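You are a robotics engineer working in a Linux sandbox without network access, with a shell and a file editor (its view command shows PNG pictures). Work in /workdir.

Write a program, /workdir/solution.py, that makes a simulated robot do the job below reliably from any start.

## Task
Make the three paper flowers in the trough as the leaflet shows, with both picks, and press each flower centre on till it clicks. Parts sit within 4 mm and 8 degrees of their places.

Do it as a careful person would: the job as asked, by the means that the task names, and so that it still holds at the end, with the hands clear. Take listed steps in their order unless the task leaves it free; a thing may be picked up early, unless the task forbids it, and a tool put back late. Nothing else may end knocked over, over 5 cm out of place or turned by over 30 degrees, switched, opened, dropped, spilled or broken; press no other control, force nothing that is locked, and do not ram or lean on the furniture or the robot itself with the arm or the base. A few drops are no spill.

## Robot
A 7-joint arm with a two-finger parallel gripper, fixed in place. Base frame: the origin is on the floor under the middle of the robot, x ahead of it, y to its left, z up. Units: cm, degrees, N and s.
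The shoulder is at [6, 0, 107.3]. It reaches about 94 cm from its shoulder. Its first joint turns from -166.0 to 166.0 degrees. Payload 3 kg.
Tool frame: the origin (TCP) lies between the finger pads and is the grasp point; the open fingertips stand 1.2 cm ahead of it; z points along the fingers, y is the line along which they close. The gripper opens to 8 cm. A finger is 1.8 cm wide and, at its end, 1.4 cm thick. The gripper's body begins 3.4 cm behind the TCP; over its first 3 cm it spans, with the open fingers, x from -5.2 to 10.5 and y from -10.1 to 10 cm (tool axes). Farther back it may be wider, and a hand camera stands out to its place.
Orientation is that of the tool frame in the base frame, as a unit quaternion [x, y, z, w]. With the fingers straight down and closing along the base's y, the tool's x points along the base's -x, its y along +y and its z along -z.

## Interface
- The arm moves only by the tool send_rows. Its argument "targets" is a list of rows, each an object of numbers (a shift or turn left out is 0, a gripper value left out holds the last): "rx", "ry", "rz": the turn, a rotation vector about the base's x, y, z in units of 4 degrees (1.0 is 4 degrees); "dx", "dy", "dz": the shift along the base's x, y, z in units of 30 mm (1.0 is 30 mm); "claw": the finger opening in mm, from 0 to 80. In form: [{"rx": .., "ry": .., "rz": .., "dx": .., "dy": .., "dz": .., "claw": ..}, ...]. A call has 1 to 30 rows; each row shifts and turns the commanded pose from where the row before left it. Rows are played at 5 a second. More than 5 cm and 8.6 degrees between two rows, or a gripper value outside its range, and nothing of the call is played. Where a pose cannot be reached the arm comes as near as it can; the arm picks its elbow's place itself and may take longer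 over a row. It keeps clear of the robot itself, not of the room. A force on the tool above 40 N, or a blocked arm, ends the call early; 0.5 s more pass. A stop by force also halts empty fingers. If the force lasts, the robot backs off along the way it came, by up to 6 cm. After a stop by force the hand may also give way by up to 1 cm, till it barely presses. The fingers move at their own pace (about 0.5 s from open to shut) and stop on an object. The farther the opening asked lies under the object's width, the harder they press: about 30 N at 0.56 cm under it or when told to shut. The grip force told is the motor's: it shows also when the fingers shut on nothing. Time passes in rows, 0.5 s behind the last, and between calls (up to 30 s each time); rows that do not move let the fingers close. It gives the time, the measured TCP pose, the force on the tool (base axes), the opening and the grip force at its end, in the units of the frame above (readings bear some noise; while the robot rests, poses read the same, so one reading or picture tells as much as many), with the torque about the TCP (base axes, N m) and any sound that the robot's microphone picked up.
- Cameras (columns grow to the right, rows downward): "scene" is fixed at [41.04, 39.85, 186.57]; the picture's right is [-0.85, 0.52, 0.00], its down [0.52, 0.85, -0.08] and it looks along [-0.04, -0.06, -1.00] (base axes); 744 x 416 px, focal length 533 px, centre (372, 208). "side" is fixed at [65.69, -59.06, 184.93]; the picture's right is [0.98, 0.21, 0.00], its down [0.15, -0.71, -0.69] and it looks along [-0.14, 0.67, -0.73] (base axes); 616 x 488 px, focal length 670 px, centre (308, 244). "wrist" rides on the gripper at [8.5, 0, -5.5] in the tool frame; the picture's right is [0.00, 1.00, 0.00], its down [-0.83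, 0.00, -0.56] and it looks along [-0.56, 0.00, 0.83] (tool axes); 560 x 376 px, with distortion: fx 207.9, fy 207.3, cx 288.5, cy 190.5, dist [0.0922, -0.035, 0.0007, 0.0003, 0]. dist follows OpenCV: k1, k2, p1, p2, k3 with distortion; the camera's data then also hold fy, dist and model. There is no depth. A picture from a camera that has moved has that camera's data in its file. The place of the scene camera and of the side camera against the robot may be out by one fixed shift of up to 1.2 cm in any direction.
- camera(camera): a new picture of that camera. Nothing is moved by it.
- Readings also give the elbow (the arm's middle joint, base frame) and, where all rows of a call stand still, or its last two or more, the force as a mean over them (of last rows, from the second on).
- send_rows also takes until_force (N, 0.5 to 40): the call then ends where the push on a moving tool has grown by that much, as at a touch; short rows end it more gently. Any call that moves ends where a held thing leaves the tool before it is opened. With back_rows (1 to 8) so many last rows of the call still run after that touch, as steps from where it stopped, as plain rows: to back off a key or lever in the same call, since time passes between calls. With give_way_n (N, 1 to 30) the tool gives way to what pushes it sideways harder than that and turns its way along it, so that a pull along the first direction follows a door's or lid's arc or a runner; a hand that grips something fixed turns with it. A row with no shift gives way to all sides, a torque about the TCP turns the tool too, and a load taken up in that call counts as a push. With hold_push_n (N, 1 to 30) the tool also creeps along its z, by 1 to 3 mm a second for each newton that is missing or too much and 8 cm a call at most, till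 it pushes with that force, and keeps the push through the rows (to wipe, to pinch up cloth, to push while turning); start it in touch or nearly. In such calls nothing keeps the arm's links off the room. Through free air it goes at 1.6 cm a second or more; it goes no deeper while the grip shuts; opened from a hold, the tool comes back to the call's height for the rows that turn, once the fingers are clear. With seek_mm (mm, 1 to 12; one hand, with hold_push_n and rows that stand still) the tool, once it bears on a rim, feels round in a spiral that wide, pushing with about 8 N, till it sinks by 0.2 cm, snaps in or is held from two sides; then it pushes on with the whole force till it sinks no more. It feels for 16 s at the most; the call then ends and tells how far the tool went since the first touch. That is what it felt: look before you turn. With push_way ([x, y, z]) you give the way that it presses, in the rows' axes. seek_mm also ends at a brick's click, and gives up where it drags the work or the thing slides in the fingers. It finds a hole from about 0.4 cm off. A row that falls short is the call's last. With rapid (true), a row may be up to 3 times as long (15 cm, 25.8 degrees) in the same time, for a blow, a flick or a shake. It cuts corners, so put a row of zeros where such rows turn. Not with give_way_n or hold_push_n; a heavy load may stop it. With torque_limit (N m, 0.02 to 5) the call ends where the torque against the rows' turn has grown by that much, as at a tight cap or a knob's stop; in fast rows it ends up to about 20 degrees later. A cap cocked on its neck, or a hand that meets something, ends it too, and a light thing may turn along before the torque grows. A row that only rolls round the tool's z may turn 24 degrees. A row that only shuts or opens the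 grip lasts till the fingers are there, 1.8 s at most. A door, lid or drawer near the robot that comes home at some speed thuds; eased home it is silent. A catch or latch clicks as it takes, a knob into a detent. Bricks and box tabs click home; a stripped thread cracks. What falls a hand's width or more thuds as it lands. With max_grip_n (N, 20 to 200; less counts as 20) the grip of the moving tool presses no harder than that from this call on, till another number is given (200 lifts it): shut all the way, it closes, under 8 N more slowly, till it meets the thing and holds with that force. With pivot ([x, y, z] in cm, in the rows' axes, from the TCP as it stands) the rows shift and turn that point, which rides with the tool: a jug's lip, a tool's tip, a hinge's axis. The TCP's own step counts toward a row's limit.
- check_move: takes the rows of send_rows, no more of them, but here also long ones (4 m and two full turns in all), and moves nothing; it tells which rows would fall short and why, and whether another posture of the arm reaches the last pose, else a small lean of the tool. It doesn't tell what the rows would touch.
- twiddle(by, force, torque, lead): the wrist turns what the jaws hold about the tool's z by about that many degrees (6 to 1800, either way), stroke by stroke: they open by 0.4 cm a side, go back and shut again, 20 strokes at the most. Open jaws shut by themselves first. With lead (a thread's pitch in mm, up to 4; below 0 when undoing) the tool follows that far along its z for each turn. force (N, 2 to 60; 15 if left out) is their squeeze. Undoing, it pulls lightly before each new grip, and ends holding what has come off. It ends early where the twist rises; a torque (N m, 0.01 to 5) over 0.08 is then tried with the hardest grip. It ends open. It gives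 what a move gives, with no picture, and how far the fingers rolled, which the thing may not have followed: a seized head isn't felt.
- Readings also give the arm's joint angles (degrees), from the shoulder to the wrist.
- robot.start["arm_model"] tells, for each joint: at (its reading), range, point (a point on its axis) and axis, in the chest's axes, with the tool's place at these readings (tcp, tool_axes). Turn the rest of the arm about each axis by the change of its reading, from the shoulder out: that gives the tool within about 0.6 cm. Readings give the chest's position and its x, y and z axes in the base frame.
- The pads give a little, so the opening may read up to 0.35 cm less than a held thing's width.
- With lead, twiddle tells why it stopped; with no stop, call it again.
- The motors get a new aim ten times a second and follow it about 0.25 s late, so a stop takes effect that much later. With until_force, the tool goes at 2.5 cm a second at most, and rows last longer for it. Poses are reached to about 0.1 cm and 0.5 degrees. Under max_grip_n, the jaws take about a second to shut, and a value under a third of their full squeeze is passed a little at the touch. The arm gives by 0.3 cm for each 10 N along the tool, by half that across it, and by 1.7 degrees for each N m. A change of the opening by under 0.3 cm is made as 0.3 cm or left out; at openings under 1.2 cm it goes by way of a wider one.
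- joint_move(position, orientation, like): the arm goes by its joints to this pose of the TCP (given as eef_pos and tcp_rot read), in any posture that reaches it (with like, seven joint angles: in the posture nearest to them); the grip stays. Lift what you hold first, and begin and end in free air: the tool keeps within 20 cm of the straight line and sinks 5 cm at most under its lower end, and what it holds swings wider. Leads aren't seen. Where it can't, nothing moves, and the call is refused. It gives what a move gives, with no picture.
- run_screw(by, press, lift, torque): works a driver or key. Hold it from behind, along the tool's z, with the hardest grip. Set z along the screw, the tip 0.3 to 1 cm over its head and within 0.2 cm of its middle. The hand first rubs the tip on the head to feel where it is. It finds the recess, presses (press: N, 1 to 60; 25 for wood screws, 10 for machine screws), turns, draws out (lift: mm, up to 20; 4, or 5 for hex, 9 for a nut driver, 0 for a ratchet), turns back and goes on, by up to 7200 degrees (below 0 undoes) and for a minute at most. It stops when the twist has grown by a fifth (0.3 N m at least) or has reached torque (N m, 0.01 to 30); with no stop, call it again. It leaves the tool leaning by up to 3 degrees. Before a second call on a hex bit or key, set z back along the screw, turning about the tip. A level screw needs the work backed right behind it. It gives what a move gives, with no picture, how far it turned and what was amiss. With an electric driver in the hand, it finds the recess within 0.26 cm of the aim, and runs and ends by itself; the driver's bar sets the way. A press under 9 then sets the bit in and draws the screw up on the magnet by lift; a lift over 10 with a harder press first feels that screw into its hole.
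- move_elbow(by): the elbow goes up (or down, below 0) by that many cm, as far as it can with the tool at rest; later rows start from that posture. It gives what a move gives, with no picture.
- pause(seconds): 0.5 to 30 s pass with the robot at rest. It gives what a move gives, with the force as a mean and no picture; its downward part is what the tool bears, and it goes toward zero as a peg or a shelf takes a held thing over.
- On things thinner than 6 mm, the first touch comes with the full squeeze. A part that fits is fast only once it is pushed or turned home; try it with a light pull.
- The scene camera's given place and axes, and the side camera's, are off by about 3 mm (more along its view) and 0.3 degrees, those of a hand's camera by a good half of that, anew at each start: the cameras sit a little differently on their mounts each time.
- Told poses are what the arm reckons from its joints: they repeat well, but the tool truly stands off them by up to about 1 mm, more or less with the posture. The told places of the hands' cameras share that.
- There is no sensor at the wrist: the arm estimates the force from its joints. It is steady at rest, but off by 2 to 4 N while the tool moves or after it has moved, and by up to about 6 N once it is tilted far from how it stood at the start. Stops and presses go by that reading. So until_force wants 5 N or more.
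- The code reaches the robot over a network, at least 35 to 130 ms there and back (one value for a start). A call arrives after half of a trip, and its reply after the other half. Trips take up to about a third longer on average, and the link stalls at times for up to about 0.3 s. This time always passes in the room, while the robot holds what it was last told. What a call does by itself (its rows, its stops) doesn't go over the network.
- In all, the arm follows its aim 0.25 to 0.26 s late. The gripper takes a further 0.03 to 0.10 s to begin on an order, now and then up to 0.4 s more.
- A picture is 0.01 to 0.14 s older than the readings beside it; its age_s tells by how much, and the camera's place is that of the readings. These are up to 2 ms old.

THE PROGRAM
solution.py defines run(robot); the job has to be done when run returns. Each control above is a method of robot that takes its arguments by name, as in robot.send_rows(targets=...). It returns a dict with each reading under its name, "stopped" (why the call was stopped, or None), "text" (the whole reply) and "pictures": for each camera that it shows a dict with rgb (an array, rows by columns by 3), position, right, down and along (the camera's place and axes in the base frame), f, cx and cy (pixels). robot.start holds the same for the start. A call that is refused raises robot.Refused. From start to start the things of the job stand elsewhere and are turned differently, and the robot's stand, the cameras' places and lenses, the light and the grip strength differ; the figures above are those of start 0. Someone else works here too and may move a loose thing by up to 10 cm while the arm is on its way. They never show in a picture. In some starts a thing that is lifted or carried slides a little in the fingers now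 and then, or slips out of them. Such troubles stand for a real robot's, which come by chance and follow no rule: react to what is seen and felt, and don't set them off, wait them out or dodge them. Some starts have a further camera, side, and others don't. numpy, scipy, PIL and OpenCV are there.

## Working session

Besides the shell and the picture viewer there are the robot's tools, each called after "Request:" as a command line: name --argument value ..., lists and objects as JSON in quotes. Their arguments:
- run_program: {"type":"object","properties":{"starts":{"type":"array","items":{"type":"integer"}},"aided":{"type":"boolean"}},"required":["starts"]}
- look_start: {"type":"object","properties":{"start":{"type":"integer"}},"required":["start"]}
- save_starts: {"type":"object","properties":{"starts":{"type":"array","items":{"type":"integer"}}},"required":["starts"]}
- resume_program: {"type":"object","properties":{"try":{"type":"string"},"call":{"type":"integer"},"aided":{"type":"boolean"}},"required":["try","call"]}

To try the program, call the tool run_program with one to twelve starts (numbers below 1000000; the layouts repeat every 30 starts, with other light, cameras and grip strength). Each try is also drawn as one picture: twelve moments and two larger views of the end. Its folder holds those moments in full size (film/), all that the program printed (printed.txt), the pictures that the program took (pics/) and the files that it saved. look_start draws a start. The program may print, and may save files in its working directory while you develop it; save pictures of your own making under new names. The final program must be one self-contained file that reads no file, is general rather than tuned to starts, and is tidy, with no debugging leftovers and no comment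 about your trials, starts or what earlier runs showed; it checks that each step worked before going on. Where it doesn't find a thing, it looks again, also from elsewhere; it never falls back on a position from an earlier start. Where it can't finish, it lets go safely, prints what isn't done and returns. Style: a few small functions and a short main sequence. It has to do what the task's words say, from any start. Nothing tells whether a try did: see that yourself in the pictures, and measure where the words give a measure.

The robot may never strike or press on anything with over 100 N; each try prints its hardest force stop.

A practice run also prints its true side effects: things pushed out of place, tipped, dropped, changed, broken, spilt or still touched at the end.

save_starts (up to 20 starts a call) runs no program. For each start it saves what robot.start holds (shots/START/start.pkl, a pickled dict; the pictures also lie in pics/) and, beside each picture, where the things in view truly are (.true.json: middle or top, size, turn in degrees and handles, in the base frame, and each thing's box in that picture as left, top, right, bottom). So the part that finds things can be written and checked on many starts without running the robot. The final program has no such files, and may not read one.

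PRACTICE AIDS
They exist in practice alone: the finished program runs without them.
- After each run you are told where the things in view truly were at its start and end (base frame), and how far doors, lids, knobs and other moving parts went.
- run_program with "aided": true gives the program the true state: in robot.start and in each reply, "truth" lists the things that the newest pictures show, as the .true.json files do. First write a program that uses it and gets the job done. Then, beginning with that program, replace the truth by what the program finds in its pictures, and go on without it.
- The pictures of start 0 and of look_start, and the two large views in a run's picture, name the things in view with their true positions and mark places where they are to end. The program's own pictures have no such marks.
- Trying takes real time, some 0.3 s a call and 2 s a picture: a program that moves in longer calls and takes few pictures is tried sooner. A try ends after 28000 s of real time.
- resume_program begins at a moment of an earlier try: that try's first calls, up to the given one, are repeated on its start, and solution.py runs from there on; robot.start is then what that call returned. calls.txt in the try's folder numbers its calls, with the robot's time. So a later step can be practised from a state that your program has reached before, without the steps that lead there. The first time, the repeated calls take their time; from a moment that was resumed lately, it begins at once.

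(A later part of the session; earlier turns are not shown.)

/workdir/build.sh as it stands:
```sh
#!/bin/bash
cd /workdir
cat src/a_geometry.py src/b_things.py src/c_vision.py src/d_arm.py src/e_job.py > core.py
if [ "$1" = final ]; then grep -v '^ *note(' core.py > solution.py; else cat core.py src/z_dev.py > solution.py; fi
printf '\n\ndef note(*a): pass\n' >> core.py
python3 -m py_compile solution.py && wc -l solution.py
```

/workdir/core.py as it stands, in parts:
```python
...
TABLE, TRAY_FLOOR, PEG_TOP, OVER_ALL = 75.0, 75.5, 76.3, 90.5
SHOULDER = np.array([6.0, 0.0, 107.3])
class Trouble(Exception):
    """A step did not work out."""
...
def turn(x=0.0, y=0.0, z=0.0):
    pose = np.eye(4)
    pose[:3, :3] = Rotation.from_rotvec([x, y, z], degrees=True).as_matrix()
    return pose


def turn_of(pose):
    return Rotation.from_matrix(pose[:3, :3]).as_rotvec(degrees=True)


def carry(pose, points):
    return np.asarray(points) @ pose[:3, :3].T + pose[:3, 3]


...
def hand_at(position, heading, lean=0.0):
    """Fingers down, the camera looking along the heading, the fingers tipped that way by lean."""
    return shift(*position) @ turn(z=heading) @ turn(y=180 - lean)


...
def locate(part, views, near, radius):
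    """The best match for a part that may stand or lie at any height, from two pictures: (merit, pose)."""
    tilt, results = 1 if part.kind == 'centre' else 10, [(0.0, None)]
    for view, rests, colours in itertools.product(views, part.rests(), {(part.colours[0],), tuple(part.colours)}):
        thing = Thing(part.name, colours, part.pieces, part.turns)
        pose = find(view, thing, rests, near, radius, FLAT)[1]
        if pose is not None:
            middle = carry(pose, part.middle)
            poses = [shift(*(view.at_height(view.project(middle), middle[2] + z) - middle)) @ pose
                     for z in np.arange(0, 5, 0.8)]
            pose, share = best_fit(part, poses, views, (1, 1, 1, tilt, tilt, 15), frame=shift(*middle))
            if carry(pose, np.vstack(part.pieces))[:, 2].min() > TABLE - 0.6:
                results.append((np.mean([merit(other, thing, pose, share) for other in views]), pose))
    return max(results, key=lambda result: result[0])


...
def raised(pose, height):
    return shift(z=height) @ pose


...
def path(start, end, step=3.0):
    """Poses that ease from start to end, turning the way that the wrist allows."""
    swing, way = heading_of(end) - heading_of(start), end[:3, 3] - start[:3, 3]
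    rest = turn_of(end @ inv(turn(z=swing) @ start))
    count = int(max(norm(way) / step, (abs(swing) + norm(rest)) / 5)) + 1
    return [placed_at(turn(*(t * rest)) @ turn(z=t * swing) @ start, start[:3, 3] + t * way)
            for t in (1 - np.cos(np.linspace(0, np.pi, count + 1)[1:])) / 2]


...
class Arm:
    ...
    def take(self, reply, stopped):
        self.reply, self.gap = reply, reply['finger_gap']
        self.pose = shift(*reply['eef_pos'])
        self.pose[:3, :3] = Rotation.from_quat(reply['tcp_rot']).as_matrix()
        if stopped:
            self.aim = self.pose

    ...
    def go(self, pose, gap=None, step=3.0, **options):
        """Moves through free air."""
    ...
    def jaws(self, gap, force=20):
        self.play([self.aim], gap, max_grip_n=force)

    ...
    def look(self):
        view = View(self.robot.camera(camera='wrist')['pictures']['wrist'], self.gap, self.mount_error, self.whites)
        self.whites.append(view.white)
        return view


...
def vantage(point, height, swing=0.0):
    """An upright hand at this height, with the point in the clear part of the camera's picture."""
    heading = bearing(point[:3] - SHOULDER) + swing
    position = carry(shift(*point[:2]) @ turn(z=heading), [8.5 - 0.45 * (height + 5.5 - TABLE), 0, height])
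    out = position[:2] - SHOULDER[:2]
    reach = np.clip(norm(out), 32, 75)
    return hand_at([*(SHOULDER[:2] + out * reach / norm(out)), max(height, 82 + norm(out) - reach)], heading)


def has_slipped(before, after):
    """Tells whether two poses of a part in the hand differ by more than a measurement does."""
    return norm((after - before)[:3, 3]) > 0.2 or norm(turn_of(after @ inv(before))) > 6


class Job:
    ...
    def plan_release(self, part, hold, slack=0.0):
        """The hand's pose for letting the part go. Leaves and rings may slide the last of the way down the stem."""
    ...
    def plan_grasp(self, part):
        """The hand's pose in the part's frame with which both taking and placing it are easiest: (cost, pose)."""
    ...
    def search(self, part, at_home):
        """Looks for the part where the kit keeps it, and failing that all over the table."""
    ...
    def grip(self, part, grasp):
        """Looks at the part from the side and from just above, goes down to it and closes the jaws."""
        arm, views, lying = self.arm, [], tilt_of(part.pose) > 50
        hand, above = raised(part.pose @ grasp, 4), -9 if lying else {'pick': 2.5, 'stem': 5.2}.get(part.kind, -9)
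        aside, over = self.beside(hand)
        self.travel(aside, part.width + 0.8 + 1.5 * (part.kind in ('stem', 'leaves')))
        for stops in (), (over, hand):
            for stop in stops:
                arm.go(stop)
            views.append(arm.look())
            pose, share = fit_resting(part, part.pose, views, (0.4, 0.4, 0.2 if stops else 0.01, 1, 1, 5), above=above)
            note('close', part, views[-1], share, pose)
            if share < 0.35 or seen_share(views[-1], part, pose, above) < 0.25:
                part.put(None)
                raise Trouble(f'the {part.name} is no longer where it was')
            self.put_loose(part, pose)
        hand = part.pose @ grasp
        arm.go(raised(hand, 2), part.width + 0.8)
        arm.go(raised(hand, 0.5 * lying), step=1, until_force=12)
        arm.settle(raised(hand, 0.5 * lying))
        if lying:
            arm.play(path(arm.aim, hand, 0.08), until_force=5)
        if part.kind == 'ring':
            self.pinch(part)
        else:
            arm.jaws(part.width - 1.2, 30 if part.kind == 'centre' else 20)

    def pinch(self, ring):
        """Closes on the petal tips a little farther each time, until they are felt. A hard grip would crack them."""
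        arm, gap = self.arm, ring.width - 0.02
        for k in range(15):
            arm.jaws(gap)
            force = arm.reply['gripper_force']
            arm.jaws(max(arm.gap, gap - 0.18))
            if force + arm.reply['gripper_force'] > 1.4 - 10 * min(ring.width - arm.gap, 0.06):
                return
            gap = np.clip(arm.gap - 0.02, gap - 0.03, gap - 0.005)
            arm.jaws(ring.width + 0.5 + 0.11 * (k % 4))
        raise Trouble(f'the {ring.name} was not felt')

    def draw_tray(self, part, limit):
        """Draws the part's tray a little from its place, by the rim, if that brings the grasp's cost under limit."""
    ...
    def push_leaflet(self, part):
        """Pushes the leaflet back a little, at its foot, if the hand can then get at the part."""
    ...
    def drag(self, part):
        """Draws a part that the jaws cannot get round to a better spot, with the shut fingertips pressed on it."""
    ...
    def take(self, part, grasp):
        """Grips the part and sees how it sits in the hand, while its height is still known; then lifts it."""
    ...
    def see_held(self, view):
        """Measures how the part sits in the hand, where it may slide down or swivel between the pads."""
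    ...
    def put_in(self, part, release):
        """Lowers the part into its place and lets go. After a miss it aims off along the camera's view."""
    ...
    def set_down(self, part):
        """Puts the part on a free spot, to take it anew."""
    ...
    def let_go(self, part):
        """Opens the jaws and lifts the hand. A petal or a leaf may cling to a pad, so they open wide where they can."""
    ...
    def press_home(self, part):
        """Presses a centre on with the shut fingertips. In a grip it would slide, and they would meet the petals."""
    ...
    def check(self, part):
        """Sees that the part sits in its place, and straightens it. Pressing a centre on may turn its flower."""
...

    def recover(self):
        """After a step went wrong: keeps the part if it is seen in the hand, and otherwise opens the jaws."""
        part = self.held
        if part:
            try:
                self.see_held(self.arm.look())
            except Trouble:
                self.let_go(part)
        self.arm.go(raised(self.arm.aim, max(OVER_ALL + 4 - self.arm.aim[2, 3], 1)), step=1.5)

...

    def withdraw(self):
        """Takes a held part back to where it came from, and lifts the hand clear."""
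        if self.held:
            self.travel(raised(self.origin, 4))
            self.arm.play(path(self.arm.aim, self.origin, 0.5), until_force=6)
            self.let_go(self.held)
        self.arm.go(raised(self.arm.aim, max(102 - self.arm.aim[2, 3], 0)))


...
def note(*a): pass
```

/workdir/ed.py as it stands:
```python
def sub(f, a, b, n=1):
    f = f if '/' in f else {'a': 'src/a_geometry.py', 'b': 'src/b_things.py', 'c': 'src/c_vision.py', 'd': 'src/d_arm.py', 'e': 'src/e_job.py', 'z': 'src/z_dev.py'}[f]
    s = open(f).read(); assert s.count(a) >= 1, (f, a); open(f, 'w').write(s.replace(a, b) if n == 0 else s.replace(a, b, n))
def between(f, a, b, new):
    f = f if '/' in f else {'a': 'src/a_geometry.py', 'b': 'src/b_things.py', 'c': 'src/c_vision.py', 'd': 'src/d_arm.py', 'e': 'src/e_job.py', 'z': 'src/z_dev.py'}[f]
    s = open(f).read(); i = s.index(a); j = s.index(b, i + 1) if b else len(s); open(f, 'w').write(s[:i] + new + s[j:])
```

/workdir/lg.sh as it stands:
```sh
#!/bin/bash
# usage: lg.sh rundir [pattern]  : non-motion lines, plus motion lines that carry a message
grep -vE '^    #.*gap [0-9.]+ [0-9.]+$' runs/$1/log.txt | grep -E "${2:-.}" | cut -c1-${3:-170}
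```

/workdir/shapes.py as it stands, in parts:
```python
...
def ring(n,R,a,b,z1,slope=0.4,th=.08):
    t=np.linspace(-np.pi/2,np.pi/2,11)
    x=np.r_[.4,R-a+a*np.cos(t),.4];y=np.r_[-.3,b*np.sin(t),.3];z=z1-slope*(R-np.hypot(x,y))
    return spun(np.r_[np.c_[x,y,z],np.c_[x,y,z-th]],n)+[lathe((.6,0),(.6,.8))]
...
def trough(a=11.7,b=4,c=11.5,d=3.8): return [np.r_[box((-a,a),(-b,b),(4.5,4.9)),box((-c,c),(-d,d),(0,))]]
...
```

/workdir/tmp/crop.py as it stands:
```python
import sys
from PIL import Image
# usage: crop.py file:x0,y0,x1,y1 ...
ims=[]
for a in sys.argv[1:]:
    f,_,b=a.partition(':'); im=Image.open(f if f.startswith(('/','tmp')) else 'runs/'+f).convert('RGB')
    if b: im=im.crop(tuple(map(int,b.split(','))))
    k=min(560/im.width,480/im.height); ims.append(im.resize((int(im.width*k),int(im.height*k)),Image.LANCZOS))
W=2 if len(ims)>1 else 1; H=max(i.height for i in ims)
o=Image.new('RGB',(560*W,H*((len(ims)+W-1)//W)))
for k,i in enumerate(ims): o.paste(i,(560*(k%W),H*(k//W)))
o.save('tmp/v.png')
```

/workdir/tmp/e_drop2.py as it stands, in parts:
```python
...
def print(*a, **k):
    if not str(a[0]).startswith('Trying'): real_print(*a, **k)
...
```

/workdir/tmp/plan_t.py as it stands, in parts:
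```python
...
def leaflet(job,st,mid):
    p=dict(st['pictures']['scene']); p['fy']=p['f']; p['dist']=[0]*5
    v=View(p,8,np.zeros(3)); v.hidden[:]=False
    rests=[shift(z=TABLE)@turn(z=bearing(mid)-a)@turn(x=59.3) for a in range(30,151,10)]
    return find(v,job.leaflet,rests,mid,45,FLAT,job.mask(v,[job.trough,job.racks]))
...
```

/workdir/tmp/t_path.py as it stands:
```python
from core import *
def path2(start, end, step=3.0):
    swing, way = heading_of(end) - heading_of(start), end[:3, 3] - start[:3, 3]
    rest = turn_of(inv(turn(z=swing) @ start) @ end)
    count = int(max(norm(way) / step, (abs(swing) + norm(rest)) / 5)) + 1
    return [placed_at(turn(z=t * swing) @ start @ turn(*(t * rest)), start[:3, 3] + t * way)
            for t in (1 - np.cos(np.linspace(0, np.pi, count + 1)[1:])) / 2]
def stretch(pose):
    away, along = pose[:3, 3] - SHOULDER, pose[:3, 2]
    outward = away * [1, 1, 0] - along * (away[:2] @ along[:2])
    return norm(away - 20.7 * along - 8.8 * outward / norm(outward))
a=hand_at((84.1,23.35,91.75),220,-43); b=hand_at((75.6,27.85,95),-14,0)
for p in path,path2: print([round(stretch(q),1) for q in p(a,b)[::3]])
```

```bash
cd /workdir && cat > tmp/p51.py <<'E'
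from ed import *
sub('d', '''    """Poses that ease from start to end, turning the way that the wrist allows."""''', '''    """Poses that ease from start to end, rolling the way that the wrist allows."""''')
sub('d', "rest = turn_of(end @ inv(turn(z=swing) @ start))", "rest = turn_of(end @ inv(start @ turn(z=-swing)))")
sub('d', "turn(*(t * rest)) @ turn(z=t * swing) @ start,", "turn(*(t * rest)) @ start @ turn(z=-t * swing),")
between('e', "    reach = np.clip(norm(out), 32, 75)", "\n\ndef has_slipped", '''    height = max(height, min(norm(out) + 7, 100))
    reach = np.clip(norm(out), 32, 75 - 0.45 * max(height - 100, 0))
    return hand_at([*(SHOULDER[:2] + out * reach / norm(out)), height], heading)
''')
sub('c', "if carry(pose, np.vstack(part.pieces))[:, 2].min() > TABLE - 0.6:", "if carry(pose, np.vstack(part.pieces))[:, 2].min() > TABLE - 0.6 and norm(middle - SHOULDER) < 100:")
sub('e', '''        if part.kind == 'ring':
            self.pinch(part)
        else:
            arm.jaws(part.width - 1.2, 30 if part.kind == 'centre' else 20)

    def pinch(self, ring):
        """Closes on the petal tips a little farther each time, until they are felt. A hard grip would crack them."""
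        arm, gap = self.arm, ring.width - 0.02
''', '''        self.close_on(part)

    def close_on(self, part):
        """A hard grip would crack a ring, so the jaws close a little farther each time, until its petals are felt."""
        arm, gap = self.arm, part.width - 0.02
        if part.kind != 'ring':
            return arm.jaws(part.width - 1.2, 30 if part.kind == 'centre' else 20)
''')
sub('e', "10 * min(ring.width - arm.gap, 0.06)", "10 * min(part.width - arm.gap, 0.06)")
sub('e', "arm.jaws(ring.width + 0.5 + 0.11 * (k % 4))", "arm.jaws(part.width + 0.5 + 0.11 * (k % 4))")
sub('e', "raise Trouble(f'the {ring.name} was not felt')", "raise Trouble(f'the {part.name} was not felt')")
between('e', "    def recover(self):", "    def withdraw", '''    def recover(self, part):
        """Before a new attempt: keeps the part if it is seen in the hand, or clinging to a pad, and lifts the hand."""
        arm = self.arm
        try:
            if part.taken and part.local is None and not self.held:
                self.held = part
                arm.jaws(part.width + 0.1)
                self.see_held(arm.look())
                self.close_on(part)
            if self.held:
                self.see_held(arm.look())
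        except Trouble:
            self.let_go(part)
        arm.go(raised(arm.aim, max(OVER_ALL + 4 - arm.aim[2, 3], 0)), step=1.5)

    def fetch(self, part, at_home):
        """Takes the part into the hand, or else makes room for that; tells whether it is held."""
        if not part.host:
            self.search(part, at_home)
        cost, grasp = self.plan_grasp(part)
        if cost > 10 + 25 * part.taken and self.draw_tray(part, cost - 4):
            return False
        if grasp is not None:
            self.take(part, grasp)
        elif not self.push_leaflet(part):
            self.drag(part)
        return grasp is not None

    def fix(self, part):
        """Puts the held part in its place, or else sets it down for a better grip; tells whether it is in place."""
        release = self.plan_release(part, self.hold, 0.25)[1]
        if release is None:
            self.set_down(part)
            return False
        self.put_in(part, release)
        if part.kind == 'centre' and not self.arm.clicked:
            self.press_home(part)
        self.check(part)
        return True

    def mount(self, part):
        """One step of the leaflet."""
        for attempt in range(10):
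            try:
                if attempt:
                    self.recover(part)
                if (self.held or self.fetch(part, attempt % 3 < 2 and not part.taken)) and self.fix(part):
                    break
            except Trouble as trouble:
                print(f'Trying again: {trouble}')
                note('TROUBLE', trouble)
        else:
            raise Trouble(f'the {part.name} could not be set')
        self.done.append(part)
        if part.base is self.trough:
            marks = self.trough.marks
            marks.pop(np.argmin([norm(mark.mean(0)[:2] - part.seat[:2, 3]) for mark in marks]))

''')
E
python3 tmp/p51.py && ./build.sh && sed -i 's/path,path2/path,/' tmp/t_path.py && python3 tmp/t_path.py; grep -n "recover\|pinch" tmp/e_drop2.py src/*.py
```

```text
1450 solution.py
[np.float64(62.1), np.float64(62.0), np.float64(62.0), np.float64(62.0), np.float64(61.9), np.float64(62.0), np.float64(62.1), np.float64(62.2), np.float64(62.5), np.float64(62.9), np.float64(63.4), np.float64(63.9), np.float64(64.4), np.float64(65.0), np.float64(65.5), np.float64(66.0), np.float64(66.3), np.float64(66.6), np.float64(66.7)]
src/e_job.py:665:    def recover(self, part):
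src/e_job.py:710:                    self.recover(part)
```

Request:
run_program --starts '[132,139,141]'

```text
start 132: the program ran to its end; ended at 540 s after 465 calls; force stops 1, the hardest at 40 N; side effects: none; picture: runs/051_start132/film.png
truly, at the start (base frame, cm): flower trough middle [43.8, 37.1, 77.4], turned 129.0 degrees; short stem middle [72.9, 25.1, 79.9], turned -46.0 degrees; leaf pair middle [24.3, 52.0, 76.7], turned -57.0 degrees; large petal ring middle [31.4, 70.1, 76.9], turned -47.0 degrees; small petal ring middle [30.6, 57.7, 76.8], turned -47.0 degrees; long stem middle [77.4, 20.5, 81.4], turned -46.0 degrees; leaf pair middle [18.5, 58.2, 76.7], turned -42.0 degrees; large petal ring middle [25.7, 76.3, 76.9], turned -47.0 degrees; small petal ring middle [24.8, 64.0, 76.8], turned -47.0 degrees; medium stem middle [68.3, 29.8, 80.6], turned -46.0 degrees; leaf pair middle [12.8, 64.5, 76.7], turned -27.0 degrees; large petal ring middle [37.2, 63.8, 76.9], turned -47.0 degrees; small petal ring middle [19.1, 70.2, 76.8], turned -47.0 degrees; heart pick middle [68.9, 16.3, 78.3], turned -46.0 degrees; butterfly pick middle [63.6, 21.7, 78.3], turned -46.0 degrees; flower centre middle [72.4, 11.7, 76.3], turned -135.0 degrees
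truly, at the end (base frame, cm): flower trough middle [43.8, 37.1, 77.4], turned 129.0 degrees; short stem middle [73.2, 23.3, 79.9], turned -26.0 degrees; leaf pair middle [24.3, 52.0, 76.7], turned -57.0 degrees; large petal ring middle [31.4, 70.1, 76.9], turned -47.0 degrees; small petal ring middle [30.6, 57.7, 76.8], turned -47.0 degrees; long stem middle [78.1, 19.1, 81.4], turned -39.0 degrees; leaf pair middle [18.5, 58.2, 76.7], turned -42.0 degrees; large petal ring middle [25.7, 76.3, 76.9], turned -47.0 degrees; small petal ring middle [24.8, 64.0, 76.8], turned -47.0 degrees; medium stem middle [68.3, 27.6, 80.6], turned -42.0 degrees; leaf pair middle [12.8, 64.5, 76.7], turned -27.0 degrees; large petal ring middle [37.2, 63.8, 76.9], turned -47.0 degrees; small petal ring middle [19.1, 70.2, 76.8], turned -47.0 degrees; heart pick middle [47.7, 35.4, 80.0], turned -51.0 degrees; butterfly pick middle [58.4, 17.5, 75.6], turned -153.0 degrees; flower centre middle [73.6, 10.0, 76.3], turned -130.0 degrees
Trying again: the teal pick is not in the hand
Trying again: the teal pick is no longer where it was
Trying again: the teal pick is no longer where it was
Trying again: the teal pick is no longer where it was
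Trying again: the jaws missed the teal pick
Trying again: the jaws missed the teal pick
Trying again: the hand met something
Not done (the teal pick could not be set): teal pick, dark green stem, light brown stem, light green stem, green leaves, green leaves, green leaves, pink ring, yellow ring, blue ring, white ring, orange ring, purple ring, yellow centre, brown centre, cream centre
calls 465 pics 93 cpu 29 done 1

start 139: the program ran to its end; ended at 996 s after 840 calls; force stops 0; side effects: none; picture: runs/051_start139/film.png
truly, at the start (base frame, cm): flower trough middle [58.3, 39.9, 77.4], turned -81.0 degrees; short stem middle [83.9, 22.6, 79.9], turned -53.0 degrees; leaf pair middle [36.6, 47.2, 76.7], turned -53.0 degrees; large petal ring middle [42.4, 65.8, 76.9], turned -43.0 degrees; small petal ring middle [42.4, 53.4, 76.8], turned -43.0 degrees; long stem middle [87.8, 17.4, 81.4], turned -53.0 degrees; leaf pair middle [30.4, 53.0, 76.7], turned -38.0 degrees; large petal ring middle [36.2, 71.6, 76.9], turned -43.0 degrees; small petal ring middle [36.2, 59.2, 76.8], turned -43.0 degrees; medium stem middle [79.9, 27.7, 80.6], turned -53.0 degrees; leaf pair middle [24.2, 58.9, 76.7], turned -23.0 degrees; large petal ring middle [48.7, 59.9, 76.9], turned -43.0 degrees; small petal ring middle [30.1, 65.0, 76.8], turned -43.0 degrees; heart pick middle [78.8, 14.3, 78.3], turned -53.0 degrees; butterfly pick middle [74.3, 20.3, 78.3], turned -53.0 degrees; flower centre middle [90.3, 9.4, 76.3], turned -115.0 degrees
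truly, at the end (base frame, cm): flower trough middle [58.3, 39.9, 77.4], turned -81.0 degrees; short stem middle [57.8, 47.4, 81.5], turned -22.0 degrees; leaf pair middle [58.9, 39.9, 81.5], turned -60.0 degrees; large petal ring middle [57.8, 47.4, 83.9], turned -81.0 degrees; small petal ring middle [57.8, 47.3, 84.7], turned -82.0 degrees; long stem middle [58.9, 39.9, 83.0], turned 14.0 degrees; leaf pair middle [57.8, 47.4, 81.5], turned -61.0 degrees; large petal ring middle [58.9, 40.0, 86.9], turned -81.0 degrees; small petal ring middle [58.9, 39.9, 87.7], turned -35.0 degrees; medium stem middle [60.0, 32.5, 82.2], turned 3.0 degrees; leaf pair middle [60.0, 32.5, 81.5], turned -60.0 degrees; large petal ring middle [60.0, 32.5, 85.4], turned -81.0 degrees; small petal ring middle [60.1, 32.5, 86.2], turned -81.0 degrees; heart pick middle [55.7, 43.3, 79.9], turned -81.0 degrees; butterfly pick middle [56.9, 35.8, 79.9], turned -81.0 degrees; flower centre middle [57.8, 47.4, 85.9], turned -50.0 degrees
calls 840 pics 188 cpu 54 done 17

start 141: the program ran to its end; ended at 1256 s after 1012 calls; force stops 0; side effects: none; picture: runs/051_start141/film.png
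truly, at the start (base frame, cm): flower trough middle [49.0, 37.5, 77.4], turned -126.0 degrees; short stem middle [76.2, 16.6, 79.9], turned -44.0 degrees; leaf pair middle [30.1, 40.6, 76.7], turned -55.0 degrees; large petal ring middle [36.6, 58.9, 76.9], turned -45.0 degrees; small petal ring middle [36.2, 46.6, 76.8], turned -45.0 degrees; long stem middle [80.8, 12.0, 81.4], turned -44.0 degrees; leaf pair middle [24.2, 46.6, 76.7], turned -40.0 degrees; large petal ring middle [30.6, 65.0, 76.9], turned -45.0 degrees; small petal ring middle [30.2, 52.6, 76.8], turned -45.0 degrees; medium stem middle [71.5, 21.1, 80.6], turned -44.0 degrees; leaf pair middle [18.2, 52.6, 76.7], turned -25.0 degrees; large petal ring middle [42.6, 52.8, 76.9], turned -45.0 degrees; small petal ring middle [24.2, 58.6, 76.8], turned -45.0 degrees; heart pick middle [72.4, 7.7, 78.3], turned -44.0 degrees; butterfly pick middle [67.0, 12.9, 78.3], turned -44.0 degrees; flower centre middle [81.9, 27.8, 75.8], turned 164.0 degrees
truly, at the end (base frame, cm): flower trough middle [49.0, 37.5, 77.4], turned -126.0 degrees; short stem middle [53.8, 43.2, 81.5], turned -8.0 degrees; leaf pair middle [53.9, 43.2, 81.5], turned -106.0 degrees; large petal ring middle [53.8, 43.3, 83.9], turned -66.0 degrees; small petal ring middle [53.9, 43.3, 84.7], turned -68.0 degrees; long stem middle [49.5, 37.1, 83.0], turned 10.0 degrees; leaf pair middle [45.1, 31.1, 81.5], turned -104.0 degrees; large petal ring middle [49.5, 37.2, 86.9], turned -90.0 degrees; small petal ring middle [49.5, 37.2, 87.7], turned -35.0 degrees; medium stem middle [45.1, 31.1, 82.2], turned -36.0 degrees; leaf pair middle [49.5, 37.1, 81.5], turned -106.0 degrees; large petal ring middle [45.1, 31.0, 85.4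], turned -126.0 degrees; small petal ring middle [45.2, 31.0, 86.2], turned -54.0 degrees; heart pick middle [49.6, 41.7, 79.9], turned 54.0 degrees; butterfly pick middle [45.2, 35.6, 79.9], turned 54.0 degrees; flower centre middle [53.8, 43.2, 85.9], turned 16.0 degrees
Trying again: the yellow centre is not in the hand
Trying again: the yellow centre is not in the hand
Trying again: the yellow centre is not in the hand
calls 1012 pics 223 cpu 84 done 17
```

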